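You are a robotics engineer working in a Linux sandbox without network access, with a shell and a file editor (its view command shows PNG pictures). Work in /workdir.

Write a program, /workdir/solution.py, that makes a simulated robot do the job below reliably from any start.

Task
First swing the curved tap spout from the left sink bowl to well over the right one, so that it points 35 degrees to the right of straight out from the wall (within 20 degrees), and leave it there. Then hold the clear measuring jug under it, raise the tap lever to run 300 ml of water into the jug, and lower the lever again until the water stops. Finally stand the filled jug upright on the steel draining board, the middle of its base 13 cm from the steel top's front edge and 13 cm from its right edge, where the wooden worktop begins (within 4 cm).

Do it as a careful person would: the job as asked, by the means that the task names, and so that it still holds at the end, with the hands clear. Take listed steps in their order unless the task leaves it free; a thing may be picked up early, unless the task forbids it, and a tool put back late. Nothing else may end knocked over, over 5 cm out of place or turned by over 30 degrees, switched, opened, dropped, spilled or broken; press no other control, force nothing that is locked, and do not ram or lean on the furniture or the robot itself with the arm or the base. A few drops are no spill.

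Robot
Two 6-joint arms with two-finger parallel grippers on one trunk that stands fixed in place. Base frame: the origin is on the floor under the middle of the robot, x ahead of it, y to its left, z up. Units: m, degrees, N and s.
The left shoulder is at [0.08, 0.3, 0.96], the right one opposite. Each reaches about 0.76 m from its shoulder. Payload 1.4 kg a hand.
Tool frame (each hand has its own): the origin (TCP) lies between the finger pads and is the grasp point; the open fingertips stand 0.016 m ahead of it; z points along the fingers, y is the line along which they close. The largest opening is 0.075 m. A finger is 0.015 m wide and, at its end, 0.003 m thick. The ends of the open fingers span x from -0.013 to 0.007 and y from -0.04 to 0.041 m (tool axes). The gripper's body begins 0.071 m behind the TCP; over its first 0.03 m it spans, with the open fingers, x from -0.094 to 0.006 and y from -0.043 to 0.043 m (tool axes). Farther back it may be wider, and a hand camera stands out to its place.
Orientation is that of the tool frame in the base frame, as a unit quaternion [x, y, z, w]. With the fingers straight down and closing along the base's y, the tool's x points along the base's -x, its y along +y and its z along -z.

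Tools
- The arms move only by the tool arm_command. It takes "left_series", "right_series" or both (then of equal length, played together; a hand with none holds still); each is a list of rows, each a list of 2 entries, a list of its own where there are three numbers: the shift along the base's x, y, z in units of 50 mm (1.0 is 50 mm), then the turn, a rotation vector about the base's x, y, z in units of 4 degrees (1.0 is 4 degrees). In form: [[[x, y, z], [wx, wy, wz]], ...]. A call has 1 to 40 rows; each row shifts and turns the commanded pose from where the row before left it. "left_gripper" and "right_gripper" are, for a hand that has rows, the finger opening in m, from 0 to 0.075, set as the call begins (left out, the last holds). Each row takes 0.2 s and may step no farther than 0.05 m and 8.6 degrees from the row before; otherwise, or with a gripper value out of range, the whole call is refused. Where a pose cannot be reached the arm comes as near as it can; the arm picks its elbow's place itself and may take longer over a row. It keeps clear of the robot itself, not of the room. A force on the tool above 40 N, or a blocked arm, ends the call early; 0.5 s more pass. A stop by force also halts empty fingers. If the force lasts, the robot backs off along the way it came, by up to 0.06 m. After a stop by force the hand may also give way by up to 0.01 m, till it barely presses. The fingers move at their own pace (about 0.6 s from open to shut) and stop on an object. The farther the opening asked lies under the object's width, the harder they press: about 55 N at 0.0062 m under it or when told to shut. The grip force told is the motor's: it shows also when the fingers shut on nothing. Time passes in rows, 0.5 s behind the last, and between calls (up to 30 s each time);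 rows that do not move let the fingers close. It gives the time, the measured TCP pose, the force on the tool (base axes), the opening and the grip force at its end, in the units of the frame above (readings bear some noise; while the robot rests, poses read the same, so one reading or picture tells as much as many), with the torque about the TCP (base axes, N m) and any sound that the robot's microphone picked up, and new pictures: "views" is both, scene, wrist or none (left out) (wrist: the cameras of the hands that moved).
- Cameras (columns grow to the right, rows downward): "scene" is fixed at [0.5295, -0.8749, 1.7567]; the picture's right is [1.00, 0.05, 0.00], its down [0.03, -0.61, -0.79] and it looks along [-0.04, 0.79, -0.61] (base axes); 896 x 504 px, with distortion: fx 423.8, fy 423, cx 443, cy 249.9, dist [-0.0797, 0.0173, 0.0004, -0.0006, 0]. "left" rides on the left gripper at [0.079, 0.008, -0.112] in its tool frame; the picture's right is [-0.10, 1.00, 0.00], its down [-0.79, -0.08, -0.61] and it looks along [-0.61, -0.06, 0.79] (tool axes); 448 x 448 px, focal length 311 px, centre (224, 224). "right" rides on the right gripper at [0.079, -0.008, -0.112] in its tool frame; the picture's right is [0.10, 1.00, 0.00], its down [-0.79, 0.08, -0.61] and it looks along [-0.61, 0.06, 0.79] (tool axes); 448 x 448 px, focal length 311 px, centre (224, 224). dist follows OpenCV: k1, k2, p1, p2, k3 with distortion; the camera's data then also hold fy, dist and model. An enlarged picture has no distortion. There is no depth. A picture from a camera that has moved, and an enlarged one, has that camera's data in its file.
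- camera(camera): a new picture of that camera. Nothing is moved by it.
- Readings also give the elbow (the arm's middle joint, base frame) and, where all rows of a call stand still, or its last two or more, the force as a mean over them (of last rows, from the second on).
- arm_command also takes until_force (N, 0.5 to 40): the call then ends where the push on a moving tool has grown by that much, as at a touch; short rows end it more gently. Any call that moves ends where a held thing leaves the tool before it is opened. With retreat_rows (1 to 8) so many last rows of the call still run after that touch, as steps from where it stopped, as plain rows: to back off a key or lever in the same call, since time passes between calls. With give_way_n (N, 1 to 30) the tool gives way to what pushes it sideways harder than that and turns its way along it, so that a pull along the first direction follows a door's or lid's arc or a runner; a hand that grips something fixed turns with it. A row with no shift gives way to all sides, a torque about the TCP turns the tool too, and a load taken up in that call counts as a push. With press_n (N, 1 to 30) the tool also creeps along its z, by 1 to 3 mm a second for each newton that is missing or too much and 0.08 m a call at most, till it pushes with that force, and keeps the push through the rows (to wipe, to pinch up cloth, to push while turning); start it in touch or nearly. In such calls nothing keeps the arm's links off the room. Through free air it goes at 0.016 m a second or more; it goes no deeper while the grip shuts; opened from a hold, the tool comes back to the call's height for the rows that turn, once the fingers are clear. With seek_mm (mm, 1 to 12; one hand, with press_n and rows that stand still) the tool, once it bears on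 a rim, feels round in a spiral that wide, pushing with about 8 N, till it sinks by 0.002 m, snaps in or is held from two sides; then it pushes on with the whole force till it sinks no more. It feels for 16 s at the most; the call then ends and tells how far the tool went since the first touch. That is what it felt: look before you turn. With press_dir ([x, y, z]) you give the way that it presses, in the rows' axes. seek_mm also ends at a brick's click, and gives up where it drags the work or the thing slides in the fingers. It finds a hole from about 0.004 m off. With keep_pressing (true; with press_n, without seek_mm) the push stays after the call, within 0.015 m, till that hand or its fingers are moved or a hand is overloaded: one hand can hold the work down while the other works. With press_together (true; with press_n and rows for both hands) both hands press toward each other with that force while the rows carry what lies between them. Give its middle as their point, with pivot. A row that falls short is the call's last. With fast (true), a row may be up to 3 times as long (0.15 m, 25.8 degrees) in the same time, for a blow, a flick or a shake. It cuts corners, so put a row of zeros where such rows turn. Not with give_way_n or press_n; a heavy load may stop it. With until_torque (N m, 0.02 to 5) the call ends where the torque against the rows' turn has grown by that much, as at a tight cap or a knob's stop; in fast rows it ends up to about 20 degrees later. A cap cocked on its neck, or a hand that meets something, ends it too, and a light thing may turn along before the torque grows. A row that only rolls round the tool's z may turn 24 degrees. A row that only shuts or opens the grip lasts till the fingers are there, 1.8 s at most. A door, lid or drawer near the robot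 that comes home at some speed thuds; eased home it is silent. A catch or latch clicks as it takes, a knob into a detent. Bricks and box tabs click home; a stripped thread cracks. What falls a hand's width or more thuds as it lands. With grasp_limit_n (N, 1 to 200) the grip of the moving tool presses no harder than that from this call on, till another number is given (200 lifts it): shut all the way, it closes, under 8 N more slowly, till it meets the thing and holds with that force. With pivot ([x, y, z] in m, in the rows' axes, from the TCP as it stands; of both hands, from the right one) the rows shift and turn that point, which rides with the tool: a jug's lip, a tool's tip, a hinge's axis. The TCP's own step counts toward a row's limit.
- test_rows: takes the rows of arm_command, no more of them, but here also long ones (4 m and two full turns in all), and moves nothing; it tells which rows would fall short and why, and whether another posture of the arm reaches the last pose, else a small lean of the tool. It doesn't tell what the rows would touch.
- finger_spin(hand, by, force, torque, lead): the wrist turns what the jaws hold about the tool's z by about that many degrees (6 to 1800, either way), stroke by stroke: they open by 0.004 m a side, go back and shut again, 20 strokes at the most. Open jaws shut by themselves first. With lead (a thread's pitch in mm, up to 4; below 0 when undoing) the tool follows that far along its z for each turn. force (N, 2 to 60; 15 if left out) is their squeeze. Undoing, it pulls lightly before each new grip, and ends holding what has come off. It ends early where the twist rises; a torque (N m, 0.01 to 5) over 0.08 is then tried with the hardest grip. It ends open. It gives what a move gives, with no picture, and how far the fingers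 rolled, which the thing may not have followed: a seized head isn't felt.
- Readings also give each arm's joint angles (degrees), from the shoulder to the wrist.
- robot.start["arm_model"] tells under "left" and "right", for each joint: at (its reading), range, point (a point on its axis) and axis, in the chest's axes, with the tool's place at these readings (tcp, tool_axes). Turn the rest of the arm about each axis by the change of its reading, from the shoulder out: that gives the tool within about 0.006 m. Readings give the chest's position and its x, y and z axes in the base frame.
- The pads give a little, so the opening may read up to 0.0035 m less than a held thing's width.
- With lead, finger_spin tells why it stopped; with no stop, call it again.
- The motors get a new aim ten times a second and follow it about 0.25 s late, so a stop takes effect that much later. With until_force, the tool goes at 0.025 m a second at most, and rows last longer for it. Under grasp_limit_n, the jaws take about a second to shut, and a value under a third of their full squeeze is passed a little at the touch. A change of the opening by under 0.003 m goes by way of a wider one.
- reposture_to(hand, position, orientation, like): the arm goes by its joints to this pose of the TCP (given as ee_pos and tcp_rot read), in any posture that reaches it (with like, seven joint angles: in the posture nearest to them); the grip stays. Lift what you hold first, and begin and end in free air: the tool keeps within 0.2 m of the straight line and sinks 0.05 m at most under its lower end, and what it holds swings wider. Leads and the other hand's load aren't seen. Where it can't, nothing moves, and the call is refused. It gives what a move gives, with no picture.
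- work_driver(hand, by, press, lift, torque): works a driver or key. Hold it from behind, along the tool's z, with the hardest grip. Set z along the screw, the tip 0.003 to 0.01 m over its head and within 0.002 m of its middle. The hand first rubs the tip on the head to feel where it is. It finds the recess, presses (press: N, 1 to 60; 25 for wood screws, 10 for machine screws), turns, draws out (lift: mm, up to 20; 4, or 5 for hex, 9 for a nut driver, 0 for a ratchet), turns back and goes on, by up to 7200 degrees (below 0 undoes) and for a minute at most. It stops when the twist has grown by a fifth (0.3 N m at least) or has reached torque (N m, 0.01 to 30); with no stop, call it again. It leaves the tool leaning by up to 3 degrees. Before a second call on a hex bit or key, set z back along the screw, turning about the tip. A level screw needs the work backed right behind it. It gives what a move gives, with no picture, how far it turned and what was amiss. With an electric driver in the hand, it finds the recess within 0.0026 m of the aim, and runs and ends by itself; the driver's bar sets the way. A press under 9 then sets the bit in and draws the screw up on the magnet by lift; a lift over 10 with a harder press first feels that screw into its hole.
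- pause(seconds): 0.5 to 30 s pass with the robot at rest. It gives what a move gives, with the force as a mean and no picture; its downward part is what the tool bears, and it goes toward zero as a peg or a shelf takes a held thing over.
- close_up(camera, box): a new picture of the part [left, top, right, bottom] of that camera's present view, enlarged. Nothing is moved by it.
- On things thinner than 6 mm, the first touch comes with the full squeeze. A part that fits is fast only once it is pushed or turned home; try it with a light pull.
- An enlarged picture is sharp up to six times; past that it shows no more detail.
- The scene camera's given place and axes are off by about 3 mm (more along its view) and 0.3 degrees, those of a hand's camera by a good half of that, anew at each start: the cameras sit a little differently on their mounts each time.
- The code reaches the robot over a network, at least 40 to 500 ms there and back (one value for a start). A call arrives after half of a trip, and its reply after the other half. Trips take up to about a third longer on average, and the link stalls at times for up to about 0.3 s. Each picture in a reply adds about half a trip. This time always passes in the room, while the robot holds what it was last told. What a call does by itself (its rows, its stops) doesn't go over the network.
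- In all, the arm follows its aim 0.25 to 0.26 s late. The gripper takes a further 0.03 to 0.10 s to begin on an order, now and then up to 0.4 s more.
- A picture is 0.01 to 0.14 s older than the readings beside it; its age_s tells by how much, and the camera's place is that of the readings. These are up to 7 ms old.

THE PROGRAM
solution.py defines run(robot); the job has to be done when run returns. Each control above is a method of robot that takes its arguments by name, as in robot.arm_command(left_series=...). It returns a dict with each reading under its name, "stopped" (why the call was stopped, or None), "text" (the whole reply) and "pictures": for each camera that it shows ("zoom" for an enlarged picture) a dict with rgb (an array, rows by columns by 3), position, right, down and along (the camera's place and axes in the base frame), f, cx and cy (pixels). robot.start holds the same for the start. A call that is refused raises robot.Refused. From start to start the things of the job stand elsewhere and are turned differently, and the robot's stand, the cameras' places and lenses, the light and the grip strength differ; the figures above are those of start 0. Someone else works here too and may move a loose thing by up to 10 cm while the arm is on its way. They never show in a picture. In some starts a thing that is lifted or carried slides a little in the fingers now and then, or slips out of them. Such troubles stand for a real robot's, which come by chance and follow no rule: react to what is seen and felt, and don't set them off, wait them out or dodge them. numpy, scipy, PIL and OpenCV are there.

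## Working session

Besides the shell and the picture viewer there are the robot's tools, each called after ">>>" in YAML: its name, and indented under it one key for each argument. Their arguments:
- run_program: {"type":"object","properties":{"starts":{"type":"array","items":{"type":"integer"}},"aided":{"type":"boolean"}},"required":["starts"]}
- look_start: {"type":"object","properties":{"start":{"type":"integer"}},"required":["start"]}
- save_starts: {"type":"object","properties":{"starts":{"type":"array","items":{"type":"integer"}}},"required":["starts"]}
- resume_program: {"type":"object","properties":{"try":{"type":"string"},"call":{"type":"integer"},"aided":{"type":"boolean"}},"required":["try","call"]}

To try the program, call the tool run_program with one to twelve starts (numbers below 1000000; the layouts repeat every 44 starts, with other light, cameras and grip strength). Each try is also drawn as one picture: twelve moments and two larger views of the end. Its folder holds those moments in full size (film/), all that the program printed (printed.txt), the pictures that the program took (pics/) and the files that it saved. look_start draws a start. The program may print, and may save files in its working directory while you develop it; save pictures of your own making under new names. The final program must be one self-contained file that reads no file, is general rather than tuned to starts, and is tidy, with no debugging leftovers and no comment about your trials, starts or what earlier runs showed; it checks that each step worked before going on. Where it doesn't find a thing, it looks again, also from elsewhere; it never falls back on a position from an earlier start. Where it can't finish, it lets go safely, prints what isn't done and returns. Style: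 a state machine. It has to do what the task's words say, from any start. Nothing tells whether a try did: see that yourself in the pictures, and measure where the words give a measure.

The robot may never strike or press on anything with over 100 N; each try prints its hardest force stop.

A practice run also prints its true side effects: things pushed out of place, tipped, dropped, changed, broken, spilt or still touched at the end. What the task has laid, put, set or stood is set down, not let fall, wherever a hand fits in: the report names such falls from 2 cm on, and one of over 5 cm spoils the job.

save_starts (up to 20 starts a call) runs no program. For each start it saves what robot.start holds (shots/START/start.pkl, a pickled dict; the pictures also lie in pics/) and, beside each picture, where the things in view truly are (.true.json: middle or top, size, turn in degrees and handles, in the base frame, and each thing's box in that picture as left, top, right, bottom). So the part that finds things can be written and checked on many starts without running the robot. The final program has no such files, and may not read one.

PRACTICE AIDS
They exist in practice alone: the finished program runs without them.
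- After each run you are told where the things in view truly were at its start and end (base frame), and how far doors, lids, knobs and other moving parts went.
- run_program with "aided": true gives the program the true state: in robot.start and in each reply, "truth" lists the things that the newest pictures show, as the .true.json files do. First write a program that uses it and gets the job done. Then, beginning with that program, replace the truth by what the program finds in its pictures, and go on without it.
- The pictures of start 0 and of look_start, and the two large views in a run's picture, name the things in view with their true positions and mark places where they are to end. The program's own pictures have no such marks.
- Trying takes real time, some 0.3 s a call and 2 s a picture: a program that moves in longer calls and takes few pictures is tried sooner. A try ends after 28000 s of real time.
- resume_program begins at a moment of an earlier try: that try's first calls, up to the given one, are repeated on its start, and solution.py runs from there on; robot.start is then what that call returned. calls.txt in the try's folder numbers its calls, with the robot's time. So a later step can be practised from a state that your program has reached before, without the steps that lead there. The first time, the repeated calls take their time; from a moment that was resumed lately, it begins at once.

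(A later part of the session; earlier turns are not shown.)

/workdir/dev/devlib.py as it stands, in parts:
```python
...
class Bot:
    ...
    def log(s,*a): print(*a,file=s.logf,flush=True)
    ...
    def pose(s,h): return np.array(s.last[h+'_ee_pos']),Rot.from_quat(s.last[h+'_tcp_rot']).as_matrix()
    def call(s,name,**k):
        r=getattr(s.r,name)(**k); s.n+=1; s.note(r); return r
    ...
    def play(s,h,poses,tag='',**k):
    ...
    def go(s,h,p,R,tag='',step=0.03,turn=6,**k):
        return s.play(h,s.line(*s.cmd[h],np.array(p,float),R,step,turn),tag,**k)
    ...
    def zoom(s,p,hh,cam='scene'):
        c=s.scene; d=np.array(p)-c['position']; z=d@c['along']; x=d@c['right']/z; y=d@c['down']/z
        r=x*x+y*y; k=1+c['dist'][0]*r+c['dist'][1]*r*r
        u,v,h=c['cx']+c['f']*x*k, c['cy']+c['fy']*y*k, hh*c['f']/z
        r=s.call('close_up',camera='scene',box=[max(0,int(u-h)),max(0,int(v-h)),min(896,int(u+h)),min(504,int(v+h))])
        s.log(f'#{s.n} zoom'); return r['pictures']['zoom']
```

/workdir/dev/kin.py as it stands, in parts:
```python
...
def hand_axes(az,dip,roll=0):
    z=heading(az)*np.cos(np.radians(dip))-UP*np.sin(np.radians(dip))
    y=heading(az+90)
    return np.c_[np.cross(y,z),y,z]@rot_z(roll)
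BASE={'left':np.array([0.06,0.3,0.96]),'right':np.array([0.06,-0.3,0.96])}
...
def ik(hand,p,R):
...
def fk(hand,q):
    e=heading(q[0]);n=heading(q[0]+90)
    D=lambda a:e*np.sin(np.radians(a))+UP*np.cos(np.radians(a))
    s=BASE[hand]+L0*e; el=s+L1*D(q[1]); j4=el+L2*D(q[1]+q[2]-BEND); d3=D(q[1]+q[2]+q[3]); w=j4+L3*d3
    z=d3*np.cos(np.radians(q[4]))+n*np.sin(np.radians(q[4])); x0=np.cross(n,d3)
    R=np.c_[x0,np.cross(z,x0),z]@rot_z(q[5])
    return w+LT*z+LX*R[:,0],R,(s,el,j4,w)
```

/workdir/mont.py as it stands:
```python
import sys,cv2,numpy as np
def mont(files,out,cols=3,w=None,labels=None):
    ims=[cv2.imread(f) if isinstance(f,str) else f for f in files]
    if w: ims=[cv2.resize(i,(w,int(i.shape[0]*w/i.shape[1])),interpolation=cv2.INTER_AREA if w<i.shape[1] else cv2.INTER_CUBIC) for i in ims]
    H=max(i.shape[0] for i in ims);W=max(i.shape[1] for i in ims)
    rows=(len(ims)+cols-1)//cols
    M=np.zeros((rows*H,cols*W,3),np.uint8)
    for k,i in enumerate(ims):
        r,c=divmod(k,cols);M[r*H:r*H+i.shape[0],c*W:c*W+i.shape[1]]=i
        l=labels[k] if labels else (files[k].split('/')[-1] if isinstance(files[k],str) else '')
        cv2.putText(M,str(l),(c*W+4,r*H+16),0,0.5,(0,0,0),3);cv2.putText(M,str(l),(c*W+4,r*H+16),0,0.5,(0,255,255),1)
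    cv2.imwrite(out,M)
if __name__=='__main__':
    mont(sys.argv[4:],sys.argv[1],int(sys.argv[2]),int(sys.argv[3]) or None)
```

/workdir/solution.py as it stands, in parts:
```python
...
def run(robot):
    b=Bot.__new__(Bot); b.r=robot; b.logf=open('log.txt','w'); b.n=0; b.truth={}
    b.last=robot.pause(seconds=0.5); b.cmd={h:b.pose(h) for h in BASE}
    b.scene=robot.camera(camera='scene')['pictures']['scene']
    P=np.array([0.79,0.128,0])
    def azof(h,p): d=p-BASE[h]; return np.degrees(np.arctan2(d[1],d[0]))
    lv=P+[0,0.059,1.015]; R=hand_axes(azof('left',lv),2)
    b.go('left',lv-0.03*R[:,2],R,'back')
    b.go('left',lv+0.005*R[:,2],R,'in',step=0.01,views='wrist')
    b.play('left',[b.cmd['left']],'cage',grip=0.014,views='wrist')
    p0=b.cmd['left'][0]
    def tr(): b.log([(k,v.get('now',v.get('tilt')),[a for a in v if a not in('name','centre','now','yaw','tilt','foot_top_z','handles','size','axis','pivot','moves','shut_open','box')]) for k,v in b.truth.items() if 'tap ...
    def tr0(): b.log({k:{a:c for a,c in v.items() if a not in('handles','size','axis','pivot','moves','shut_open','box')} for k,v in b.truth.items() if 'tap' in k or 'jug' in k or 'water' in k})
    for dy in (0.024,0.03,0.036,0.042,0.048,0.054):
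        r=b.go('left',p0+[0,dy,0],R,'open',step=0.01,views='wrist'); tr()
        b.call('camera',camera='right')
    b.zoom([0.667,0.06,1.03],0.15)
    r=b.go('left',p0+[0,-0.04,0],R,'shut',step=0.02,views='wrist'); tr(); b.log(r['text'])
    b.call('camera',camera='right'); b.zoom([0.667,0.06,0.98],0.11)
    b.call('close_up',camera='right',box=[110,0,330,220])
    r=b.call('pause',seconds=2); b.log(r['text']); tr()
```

```bash
cd /workdir/runs/010*; pwd; grep -v "^left_\|^chest\|allow a turn\|^right_[tfje]" log.txt | cut -c1-400 ; ls pics | grep png | tr '\n' ' '
```

```text
/workdir/runs/010_start17
#1 t=45.9 back left cmd=[0.7604 0.1916 1.016 ] err=[  0.2  -0.1 -23.4] rot=[ 0.5  2.8 -0. ] F=[11.2, -2.6, -1.0] T=[0.05, 0.16, -0.01] gap=0.0351 gf=0.2 stop=None 
#2 t=47.3 in left cmd=[0.7949 0.1862 1.0148] err=[-2.7  0.8 -2.7] rot=[ 0.2  0.9 -0. ] F=[-18.2, 2.6, -0.6] T=[0.01, -0.15, -0.03] gap=0.0351 gf=0.2 stop=None 
#3 t=48.5 cage left cmd=[0.7949 0.1862 1.0148] err=[-1.6  1.9 -0.3] rot=[0.1 0.6 0. ] F=[-9.5, 1.8, -1.5] T=[0.02, -0.03, 0.05] gap=0.0142 gf=0.0 stop=None 
#4 t=49.8 open left cmd=[0.7949 0.2102 1.0148] err=[ -0.9 -16.7   0.1] rot=[-0.1  0.5 -2.3] F=[7.6, -3.8, 0.6] T=[0.05, -0.05, 0.06] gap=0.0143 gf=1.3 stop=None 
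[('tap spout', 28.4, []), ('measuring jug', 5, []), ('tap lever', 0.0, []), ('tap mixer knob', 0.0, [])]
#6 t=51.0 open left cmd=[0.7949 0.2162 1.0148] err=[ -0.9 -22.   -0.5] rot=[-0.2  0.5 -3.2] F=[7.3, -4.0, 1.6] T=[0.06, 0.09, 0.04] gap=0.0142 gf=0.9 stop=None 
[('tap spout', 28.4, []), ('measuring jug', 5, []), ('tap lever', 0.0, []), ('tap mixer knob', 0.0, [])]
#8 t=52.1 open left cmd=[0.7949 0.2222 1.0148] err=[ -1.  -27.6  -1. ] rot=[-0.4  0.2 -4. ] F=[9.3, -3.8, 1.9] T=[0.07, 0.04, 0.06] gap=0.0142 gf=1.1 stop=None 
[('tap spout', 28.4, []), ('measuring jug', 5, []), ('tap lever', 0.0, []), ('tap mixer knob', 0.0, [])]
#10 t=53.2 open left cmd=[0.7949 0.2282 1.0148] err=[ -1.1 -33.2  -1.5] rot=[-0.5  0.2 -4.6] F=[3.6, -4.3, -0.4] T=[0.09, -0.08, 0.06] gap=0.0141 gf=1.5 stop=None 
[('tap spout', 28.4, []), ('measuring jug', 5, []), ('tap lever', 0.0, []), ('tap mixer knob', 0.0, [])]
#12 t=54.5 open left cmd=[0.7949 0.2342 1.0148] err=[ -1.9 -38.4  -1.6] rot=[-0.6  0.1 -5.5] F=[10.0, -6.4, 0.8] T=[0.06, 0.05, 0.06] gap=0.0141 gf=1.9 stop=None 
[('tap spout', 28.4, []), ('measuring jug', 5, []), ('tap lever', 0.1, []), ('tap mixer knob', 0.1, [])]
#14 t=55.7 open left cmd=[0.7949 0.2402 1.0148] err=[ -2.1 -43.7  -2.4] rot=[-0.7  0.1 -6.3] F=[3.8, -6.7, 0.2] T=[0.04, -0.09, 0.08] gap=0.0142 gf=2.9 stop=None 
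[('tap spout', 28.4, []), ('measuring jug', 5, []), ('tap lever', 0.1, []), ('tap mixer knob', 0.2, [])]
#16 zoom
#17 t=57.9 shut left cmd=[0.7949 0.1462 1.0148] err=[ 5.2 34.8  0.2] rot=[-0.3  0.7  4.4] F=[-13.1, 6.9, -0.7] T=[-0.16, -0.13, -0.06] gap=0.0141 gf=1.3 stop=None 
[('tap spout', 28.4, []), ('measuring jug', 5, []), ('tap lever', 0.1, []), ('tap mixer knob', -2.2, [])]
t: 57.9
right_wrist_force: [-4.0, -2.3, -2.0]
right_wrist_torque: [-0.04, 0.03, 0.02]
#19 zoom
t: 61.3
right_wrist_force: [-4.5, -2.5, -2.9]
right_mean force: [-3.99, -2.65, -2.46]
right_wrist_torque: [0.01, 0.02, -0.01]
[('tap spout', 28.4, []), ('measuring jug', 5, []), ('tap lever', -0.0, []), ('tap mixer knob', -2.5, [])]
031_zoom.png 033_scene.png 035_left.png 036_left.png 037_left.png 039_right.png 040_left.png 041_right.png 042_left.png 043_right.png 044_left.png 045_right.png 046_left.png 047_right.png 048_left.png 050_right.png 051_zoom.png 052_left.png 053_right.png 054_zoom.png 055_zoom.png 
```

```bash
cd /workdir; python3 mont.py v/b.png 2 448 runs/010*/pics/036_left.png runs/010*/pics/048_left.png; sed -i 's/for dy in (0.024,0.03,0.036,0.042,0.048,0.054):/for dy in (0.05,0.06,0.07,0.08,0.09,0.10):/; s/p0+\[0,-0.04,0\],R,.shut.,step=0.02/p0+[0,-0.08,0],R,"shut",step=0.04/; s/lv=P+\[0,0.059,1.015\]/lv=P+[0,0.059,1.022]/' solution.py
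```

```text
(no output)
```

View /workdir/v/b.png

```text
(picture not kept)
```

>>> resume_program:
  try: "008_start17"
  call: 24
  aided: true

```text
start 17: the program ran to its end; ended at 62 s after 23 calls; force stops 0; side effects: tap lever is still touched; jug is still touched; picture: runs/011_start17/film.png
truly, at the start (base frame, m): tap spout middle [0.753, 0.164, 1.173], turned to -45.0 degrees (shut 35.0, open -45.0); measuring jug middle [0.545, -0.418, 0.969], turned 180.0 degrees; steel draining board top [0.515, -0.37, 0.897], turned -90.0 degrees; power button middle [0.331, -0.564, 0.79], slid to -0.0 (shut 0.0, open 0.002)
truly, at the end (base frame, m): tap spout middle [0.744, 0.103, 1.173], turned to 28.4 degrees (shut 35.0, open -45.0); measuring jug middle [0.655, 0.037, 0.981], turned -153.0 degrees; steel draining board top [0.515, -0.37, 0.897], turned -90.0 degrees; tap lever middle [0.799, 0.187, 1.007], turned to -0.0 degrees (shut 0.0, open 32.0); tap mixer knob middle [0.79, 0.193, 0.96], turned to -11.1 degrees (shut 0.0, open 60.0); bottle cap middle [0.895, 0.124, 1.064], turned -52.0 degrees; dish soap bottle middle [0.895, 0.124, 0.984], turned -52.0 degrees; dish soap bottle middle [0.863, 0.064, 0.987], turned -43.0 degrees; bottle cap middle [0.863, 0.064, 1.07], turned -43.0 degrees; sponge cloth middle [0.797, -0.271, 0.899]; scouring sponge middle [0.857, -0.247, 0.924]
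truly, parts that move: tap spout turns from 35 (shut) to -45 (open) degrees: -45 at the start, -45 to 28.4 on the way, 28.4 at the end; power button slides from 0 (shut) to 2 (open) mm: -0 at the start, -0 to -0 on the way, -0 at the end; tap lever turns from 0 (shut) to 32 (open) degrees: 0 at the start, 0 to 2.9 on the way, -0 at the end; tap mixer knob turns from 0 (shut) to 60 (open) degrees: 0 at the start, -11.1 to 3.8 on the way, -11.1 at the end
```

```bash
cd /workdir/runs/011*; pwd; grep -v "^left_\|^chest\|allow a turn\|^right_[tfje]" log.txt | cut -c1-400 ; ls pics | grep png | tr '\n' ' '
```

```text
/workdir/runs/011_start17
#1 t=45.9 back left cmd=[0.7604 0.1916 1.023 ] err=[  0.8   0.  -19.2] rot=[ 0.4  2.4 -0.1] F=[11.9, -2.7, -0.4] T=[0.04, 0.16, 0.0] gap=0.0351 gf=0.2 stop=None 
#2 t=47.3 in left cmd=[0.7949 0.1862 1.0218] err=[-2.2  0.7 -3.3] rot=[ 0.1  1.  -0.1] F=[-13.5, 1.8, -0.8] T=[0.02, -0.11, -0.02] gap=0.0351 gf=0.2 stop=None 
#3 t=48.4 cage left cmd=[0.7949 0.1862 1.0218] err=[-2.1  2.3 -2.4] rot=[0.  1.  0.1] F=[-8.9, 1.7, -1.8] T=[0.02, -0.03, 0.06] gap=0.0142 gf=0.0 stop=None 
#4 t=50.3 open left cmd=[0.7949 0.2362 1.0218] err=[ -2.4 -40.4  -3.2] rot=[-0.5  0.4 -5.4] F=[9.3, -5.5, 0.7] T=[0.03, 0.06, 0.06] gap=0.0142 gf=1.5 stop=None 
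[('tap spout', 28.4, []), ('measuring jug', 5, []), ('tap lever', 0.0, []), ('tap mixer knob', 0.1, [])]
#6 t=51.5 open left cmd=[0.7949 0.2462 1.0218] err=[ -3.3 -49.   -3.3] rot=[-0.6  0.3 -6.8] F=[13.8, -7.3, -0.1] T=[0.06, 0.0, 0.11] gap=0.0143 gf=2.3 stop=None 
[('tap spout', 28.4, []), ('measuring jug', 5, []), ('tap lever', 0.0, []), ('tap mixer knob', 0.5, [])]
#8 t=52.8 open left cmd=[0.7949 0.2562 1.0218] err=[ -4.3 -58.   -3.8] rot=[-0.8  0.4 -8.3] F=[17.0, -9.0, 0.0] T=[0.1, 0.12, 0.12] gap=0.0146 gf=2.3 stop=None 
[('tap spout', 28.4, []), ('measuring jug', 5, []), ('tap lever', 0.1, []), ('tap mixer knob', 1.4, [])]
#10 t=54.0 open left cmd=[0.7949 0.2662 1.0218] err=[ -5.2 -67.4  -4.3] rot=[-0.9  0.4 -9.3] F=[6.0, -8.9, 1.2] T=[0.12, -0.09, 0.1] gap=0.0147 gf=3.3 stop=None 
[('tap spout', 28.4, []), ('measuring jug', 5, []), ('tap lever', 0.2, []), ('tap mixer knob', 2.3, [])]
#12 t=55.3 open left cmd=[0.7949 0.2762 1.0218] err=[ -6.1 -76.   -3.7] rot=[ -1.    0.4 -10.6] F=[9.4, -10.3, 0.4] T=[0.1, -0.04, 0.11] gap=0.0147 gf=3.0 stop=None 
[('tap spout', 28.4, []), ('measuring jug', 5, []), ('tap lever', 0.8, []), ('tap mixer knob', 3.2, [])]
#14 t=56.6 open left cmd=[0.7949 0.2862 1.0218] err=[ -7.1 -82.8  -4.7] rot=[ -1.5   0.6 -12. ] F=[-2.1, -10.0, 0.1] T=[0.07, -0.15, 0.2] gap=0.015 gf=4.7 stop=None 
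[('tap spout', 28.4, []), ('measuring jug', 5, []), ('tap lever', 2.9, []), ('tap mixer knob', 3.8, [])]
#16 zoom
#17 t=58.9 shut left cmd=[0.7949 0.1062 1.0218] err=[12.2 72.2 -1.9] rot=[0.6 0.9 9.9] F=[2.1, 8.1, -0.3] T=[-0.2, -0.15, -0.1] gap=0.0146 gf=3.2 stop=None 
[('tap spout', 28.4, []), ('measuring jug', 5, []), ('tap lever', -0.0, []), ('tap mixer knob', -11.1, [])]
t: 58.9
right_wrist_force: [-0.1, -1.4, -0.8]
right_wrist_torque: [-0.02, 0.07, -0.01]
#19 zoom
t: 62.3
right_wrist_force: [-3.2, -1.9, -1.3]
right_mean force: [-3.37, -2.28, -2.08]
right_wrist_torque: [-0.03, 0.03, -0.02]
[('tap spout', 28.4, []), ('measuring jug', 5, []), ('tap lever', -0.0, []), ('tap mixer knob', -11.1, [])]
031_zoom.png 033_scene.png 035_left.png 036_left.png 037_left.png 039_right.png 040_left.png 041_right.png 042_left.png 043_right.png 044_left.png 045_right.png 046_left.png 047_right.png 049_left.png 050_right.png 051_zoom.png 052_left.png 053_right.png 054_zoom.png 055_zoom.png 
```

```bash
cd /workdir; cat >> dev/kin.py <<'E'
def jac(hand,q):
    p,R,_=fk(hand,q); J=np.zeros((6,6))
    for i in range(6):
        d=np.zeros(6); d[i]=1e-3; p2,R2,_=fk(hand,q+d)
        J[:3,i]=(p2-p)/np.radians(1e-3); J[3:,i]=Rot.from_matrix(R2@R.T).as_rotvec()/np.radians(1e-3)
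    return J
E
cat > t4.py <<'E'
import sys,re; sys.path.insert(0,'dev')
from kin import *
import glob
R=hand_axes(np.degrees(np.arctan2(0.187-0.3,0.73)),2)
np.set_printoptions(precision=2,suppress=True,linewidth=200)
for f in glob.glob('runs/01[01]*/log.txt'):
  for l in open(f):
    m=re.search(r'left cmd=\[(.*?)\] err=\[(.*?)\] rot=\[(.*?)\] F=\[(.*?)\] T=\[(.*?)\]',l)
    if not m: continue
    c,e,r,F,T=[np.array(x.replace(',',' ').split(),float) for x in m.groups()]
    qc=ik('left',c,R)[0]; q=ik('left',c+e/1000,Rot.from_rotvec(np.radians(r)).as_matrix()@R)[0]
    if qc is None or q is None: continue
    tau=-jac('left',q).T@np.r_[F,T]
    print(qc-q,tau,tau/np.radians(qc-q))
E
python3 t4.py
```

```text
[ 0.01 -1.6   0.23 -1.47 -0.02 -0.06] [ 0.62 -1.23  0.83  0.33  0.15  0.01] [2594.49   44.08  209.79  -12.9  -494.6   -10.49]
[-0.03  0.81 -1.3  -0.43  0.03 -0.06] [ 0.18  0.67 -1.52 -1.03  0.06 -0.02] [-325.28   47.53   66.99  137.14  122.01   23.17]
[-0.16  0.59 -0.63 -0.57  0.16 -0.01] [-0.31 -0.53 -1.4  -0.86 -0.11 -0.04] [108.99 -51.19 126.73  86.6  -37.53 145.12]
[ 0.99 -0.7   1.81 -1.59  1.32  0.11] [1.92 0.04 0.91 0.62 0.31 0.04] [111.26  -2.91  28.7  -22.32  13.7   22.88]
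[ 1.25 -1.    2.24 -1.7   1.96  0.18] [2.12 0.64 1.24 0.7  0.36 0.07] [ 97.38 -36.54  31.7  -23.65  10.44  21.43]
[ 1.57 -1.18  2.16 -1.11  2.45  0.33] [1.75 0.8  1.58 0.91 0.21 0.02] [ 64.02 -38.75  41.84 -47.31   4.93   2.69]
[ 1.94 -1.41  2.47 -1.16  2.67  0.42] [ 2.72 -0.44  0.17  0.19  0.49  0.04] [80.06 17.69  3.91 -9.28 10.55  5.78]
[ 2.21 -1.35  2.2  -0.84  3.31  0.49] [ 3.59 -0.05  1.12  0.69  0.56  0.12] [ 93.07   1.96  29.07 -46.77   9.64  13.93]
[ 2.51 -1.55  2.38 -0.8   3.82  0.58] [ 4.44 -0.01  0.51  0.37  0.83  0.18] [101.41   0.19  12.38 -26.16  12.44  17.92]
[-2.24  0.12  0.45 -1.23 -2.14  0.52] [-3.49  0.42 -0.96 -0.79 -0.9  -0.11] [  89.14  209.76 -123.49   36.49   24.19  -12.14]
[-0.04 -1.42  0.49 -1.5   0.14 -0.04] [ 0.6  -0.97  1.1   0.5   0.14  0.02] [-864.32   39.16  127.82  -19.06   56.75  -33.36]
[-0.07  0.58 -0.91 -0.67  0.17  0.05] [ 0.23  0.33 -1.21 -0.85  0.07 -0.02] [-190.7    32.2    76.11   72.98   23.56  -30.04]
[-0.18  0.66 -0.88 -0.77  0.09  0.15] [-0.31 -0.73 -1.47 -0.91 -0.12 -0.04] [100.49 -63.64  95.39  67.93 -77.75 -13.95]
[ 2.45 -1.33  2.1  -1.07  2.97  0.42] [ 3.   -0.14  0.96  0.63  0.45  0.12] [ 70.18   5.86  26.22 -33.54   8.59  16.47]
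[ 2.92 -1.36  2.02 -0.84  3.91  0.48] [ 3.81 -0.92  0.96  0.74  0.44  0.09] [ 74.93  38.79  27.22 -50.04   6.41  10.91]
[ 3.39 -1.45  2.12 -0.91  4.94  0.65] [ 4.72 -1.16  1.13  0.81  0.47  0.1 ] [ 79.93  45.65  30.56 -51.35   5.45   9.05]
[ 4.05 -1.43  1.94 -0.72  5.28  0.73] [5.79 0.55 1.15 0.72 0.99 0.15] [ 81.9  -22.02  33.91 -56.89  10.75  11.82]
[ 4.55 -1.41  1.99 -0.78  6.08  0.81] [ 6.46 -0.27  0.95  0.66  0.98  0.19] [ 81.34  11.1   27.38 -48.66   9.22  13.2 ]
[ 4.81 -1.42  1.85 -0.69  7.24  1.27] [7.28 0.3  0.09 0.09 1.48 0.33] [ 86.68 -12.05   2.74  -7.5   11.68  14.9 ]
[-4.3  -1.11  2.73 -2.62 -5.61 -0.11] [-6.21 -0.05  0.05  0.14 -1.23 -0.16] [82.67  2.74  1.   -3.03 12.59 77.4 ]
```

```bash
cd /workdir; cat > solution.py <<'E'
import sys; sys.path.insert(0,'/workdir/dev')
from devlib import *
def run(robot):
    b=Bot.__new__(Bot); b.r=robot; b.logf=open('log.txt','w'); b.n=0; b.truth={}
    b.last=robot.pause(seconds=0.5); b.cmd={h:b.pose(h) for h in BASE}
    b.scene=robot.camera(camera='scene')['pictures']['scene']
    P=np.array([0.79,0.128,0])
    def azof(h,p): d=p-BASE[h]; return np.degrees(np.arctan2(d[1],d[0]))
    lv=P+[0,0.059,1.012]; R=hand_axes(azof('left',lv),2)
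    b.go('left',lv-0.03*R[:,2],R,'back')
    b.go('left',lv+0.005*R[:,2],R,'in',step=0.01,views='wrist')
    b.play('left',[b.cmd['left']],'grip',grip=0.0,views='wrist')
    p0=b.cmd['left'][0]; piv=P+[0,0.059,0.96]
    def tr(): b.log([(k,v.get('now',v.get('tilt')),v['centre'],{a:v[a] for a in v if a not in('name','centre','now','yaw','tilt','foot_top_z','handles','size','axis','pivot','moves','shut_open','box')}) for k,v in b.truth.items() if 'tap' in k or 'jug' in k or 'water' in k])
    tr()
    def at(a):
        Q=Rot.from_rotvec([-np.radians(a),0,0]).as_matrix(); return piv+Q@(p0-piv),Q@R
    for a in (5,10,15,20):
        r=b.go('left',*at(a),'open',step=0.01,views='wrist'); tr()
        b.call('camera',camera='right')
    b.zoom([0.667,0.06,1.03],0.15)
    r=b.go('left',*at(-6),"shut",step=0.04,turn=8,views='wrist'); tr(); b.log(r['text'])
    b.call('camera',camera='right'); b.zoom([0.667,0.06,0.98],0.11)
    b.call('close_up',camera='right',box=[110,0,330,220])
    r=b.call('pause',seconds=2); b.log(r['text']); tr()
E
```

```text
(no output)
```

>>> resume_program:
  try: "008_start17"
  call: 24
  aided: true

```text
start 17: the program ran to its end; ended at 59 s after 19 calls; force stops 0; side effects: tap lever is still touched; jug is still touched; jug does not stay where it was left; picture: runs/012_start17/film.png
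truly, at the start (base frame, m): tap spout middle [0.753, 0.164, 1.173], turned to -45.0 degrees (shut 35.0, open -45.0); measuring jug middle [0.545, -0.418, 0.969], turned 180.0 degrees; steel draining board top [0.515, -0.37, 0.897], turned -90.0 degrees; power button middle [0.331, -0.564, 0.79], slid to -0.0 (shut 0.0, open 0.002)
truly, at the end (base frame, m): tap spout middle [0.744, 0.103, 1.173], turned to 28.4 degrees (shut 35.0, open -45.0); measuring jug middle [0.65, 0.034, 0.968], turned -153.0 degrees; steel draining board top [0.515, -0.37, 0.897], turned -90.0 degrees; tap lever middle [0.792, 0.187, 1.007], turned to -0.0 degrees (shut 0.0, open 32.0); tap mixer knob middle [0.79, 0.193, 0.96], turned to -2.2 degrees (shut 0.0, open 60.0); dish soap bottle middle [0.895, 0.124, 0.984], turned -52.0 degrees; bottle cap middle [0.895, 0.124, 1.064], turned -52.0 degrees; dish soap bottle middle [0.863, 0.064, 0.987], turned -43.0 degrees; bottle cap middle [0.863, 0.064, 1.07], turned -43.0 degrees; sponge cloth middle [0.797, -0.271, 0.899]; scouring sponge middle [0.857, -0.247, 0.924]
truly, parts that move: tap spout turns from 35 (shut) to -45 (open) degrees: -45 at the start, -45 to 28.4 on the way, 28.4 at the end; power button slides from 0 (shut) to 2 (open) mm: -0 at the start, -0 to -0 on the way, -0 at the end; tap lever turns from 0 (shut) to 32 (open) degrees: 0 at the start, 0 to 15.1 on the way, -0 at the end; tap mixer knob turns from 0 (shut) to 60 (open) degrees: 0 at the start, -2.3 to 0.1 on the way, -2.2 at the end
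```

```bash
cd /workdir/runs/012*; pwd; grep -v "^left_\|^chest\|allow a turn\|^right_[tfje]" log.txt | cut -c1-400 ; ls pics | grep png | tr '\n' ' '
```

```text
/workdir/runs/012_start17
#1 t=45.9 back left cmd=[0.7604 0.1916 1.013 ] err=[  0.4  -0.6 -24.3] rot=[ 0.5  2.9 -0. ] F=[14.3, -2.8, -2.0] T=[0.04, 0.11, -0.02] gap=0.0351 gf=0.2 stop=None 
#2 t=47.4 in left cmd=[0.7949 0.1862 1.0118] err=[-1.8  1.  -2.4] rot=[ 0.2  0.9 -0. ] F=[-15.4, 2.1, -0.5] T=[0.02, -0.11, -0.02] gap=0.0351 gf=0.2 stop=None 
#3 t=48.5 grip left cmd=[0.7949 0.1862 1.0118] err=[-1.8  2.7 -2.3] rot=[-0.8  1.1  0.3] F=[-9.4, 1.8, -1.0] T=[-0.2, -0.08, 0.04] gap=0.0095 gf=54.9 stop=None 
[('tap spout', 28.4, [0.744, 0.103, 1.173], {}), ('measuring jug', 5, [0.655, 0.036, 0.981], {}), ('tap lever', -0.0, [0.79, 0.187, 1.007], {}), ('tap mixer knob', 0.1, [0.79, 0.193, 0.96], {})]
#4 t=49.4 open left cmd=[0.7949 0.1908 1.0117] err=[-1.3 -0.4 -2.3] rot=[ 2.4  1.2 -0.1] F=[-8.9, 0.4, 0.4] T=[0.43, 0.11, 0.13] gap=0.0091 gf=54.7 stop=None 
[('tap spout', 28.4, [0.744, 0.103, 1.173], {}), ('measuring jug', 5, [0.655, 0.036, 0.981], {}), ('tap lever', 0.8, [0.79, 0.187, 1.007], {}), ('tap mixer knob', -0.0, [0.79, 0.193, 0.96], {})]
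#6 t=50.6 open left cmd=[0.7949 0.1952 1.0112] err=[-0.7 -1.2 -1.3] rot=[ 2.8  1.1 -0.6] F=[10.9, -1.5, 3.3] T=[0.59, 0.44, -0.01] gap=0.0094 gf=54.8 stop=None 
[('tap spout', 28.4, [0.744, 0.103, 1.173], {}), ('measuring jug', 5, [0.655, 0.036, 0.981], {}), ('tap lever', 5.2, [0.791, 0.191, 1.007], {}), ('tap mixer knob', -0.8, [0.79, 0.193, 0.96], {})]
#8 t=51.8 open left cmd=[0.7949 0.1997 1.0103] err=[ 0.1 -1.4 -1.3] rot=[ 2.6  0.9 -0.7] F=[-3.1, -1.2, 3.2] T=[0.57, 0.21, 0.05] gap=0.009 gf=55.3 stop=None 
[('tap spout', 28.4, [0.744, 0.103, 1.173], {}), ('measuring jug', 5, [0.655, 0.036, 0.981], {}), ('tap lever', 10.2, [0.791, 0.195, 1.007], {}), ('tap mixer knob', -1.3, [0.79, 0.193, 0.96], {})]
#10 t=53.0 open left cmd=[0.7949 0.204  1.009 ] err=[ 0.1 -1.9 -0.7] rot=[ 2.8  0.7 -0.7] F=[6.5, 0.5, 3.3] T=[0.58, 0.38, 0.01] gap=0.009 gf=54.9 stop=None 
[('tap spout', 28.4, [0.744, 0.103, 1.173], {}), ('measuring jug', 6, [0.654, 0.035, 0.978], {}), ('tap lever', 15.0, [0.791, 0.199, 1.006], {}), ('tap mixer knob', -1.5, [0.79, 0.193, 0.96], {})]
#12 zoom
#13 t=55.1 shut left cmd=[0.7949 0.1808 1.0115] err=[ 0.1  5.  -2.9] rot=[-6.2  1.9  1. ] F=[-9.9, 3.3, 1.7] T=[-1.19, 0.2, -0.21] gap=0.0092 gf=55.2 stop=None 
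[('tap spout', 28.4, [0.744, 0.103, 1.173], {}), ('measuring jug', 8, [0.65, 0.034, 0.968], {}), ('tap lever', -0.0, [0.792, 0.187, 1.007], {}), ('tap mixer knob', -2.3, [0.79, 0.193, 0.96], {})]
t: 55.1
right_wrist_force: [-4.3, -2.2, -2.0]
right_wrist_torque: [-0.01, 0.06, 0.05]
#15 zoom
t: 58.5
right_wrist_force: [-3.2, -3.3, -2.1]
right_mean force: [-4.07, -2.79, -2.42]
right_wrist_torque: [-0.03, 0.08, -0.01]
[('tap spout', 28.4, [0.744, 0.103, 1.173], {}), ('measuring jug', 8, [0.65, 0.034, 0.968], {}), ('tap lever', -0.0, [0.792, 0.187, 1.007], {}), ('tap mixer knob', -2.2, [0.79, 0.193, 0.96], {})]
031_zoom.png 033_scene.png 035_left.png 036_left.png 037_left.png 038_right.png 039_left.png 041_right.png 042_left.png 043_right.png 044_left.png 045_right.png 046_zoom.png 047_left.png 048_right.png 049_zoom.png 050_zoom.png 
```

```bash
cd /workdir/runs/012*; python3 ../../mont.py ../../v/a.png 2 800 pics/046_zoom.png pics/049_zoom.png;  python3 ../../mont.py ../../v/b.png 4 448 pics/041_right.png pics/043_right.png pics/045_right.png pics/048_right.png  pics/050_zoom.png pics/035_left.png pics/044_left.png
```

```text
(no output)
```

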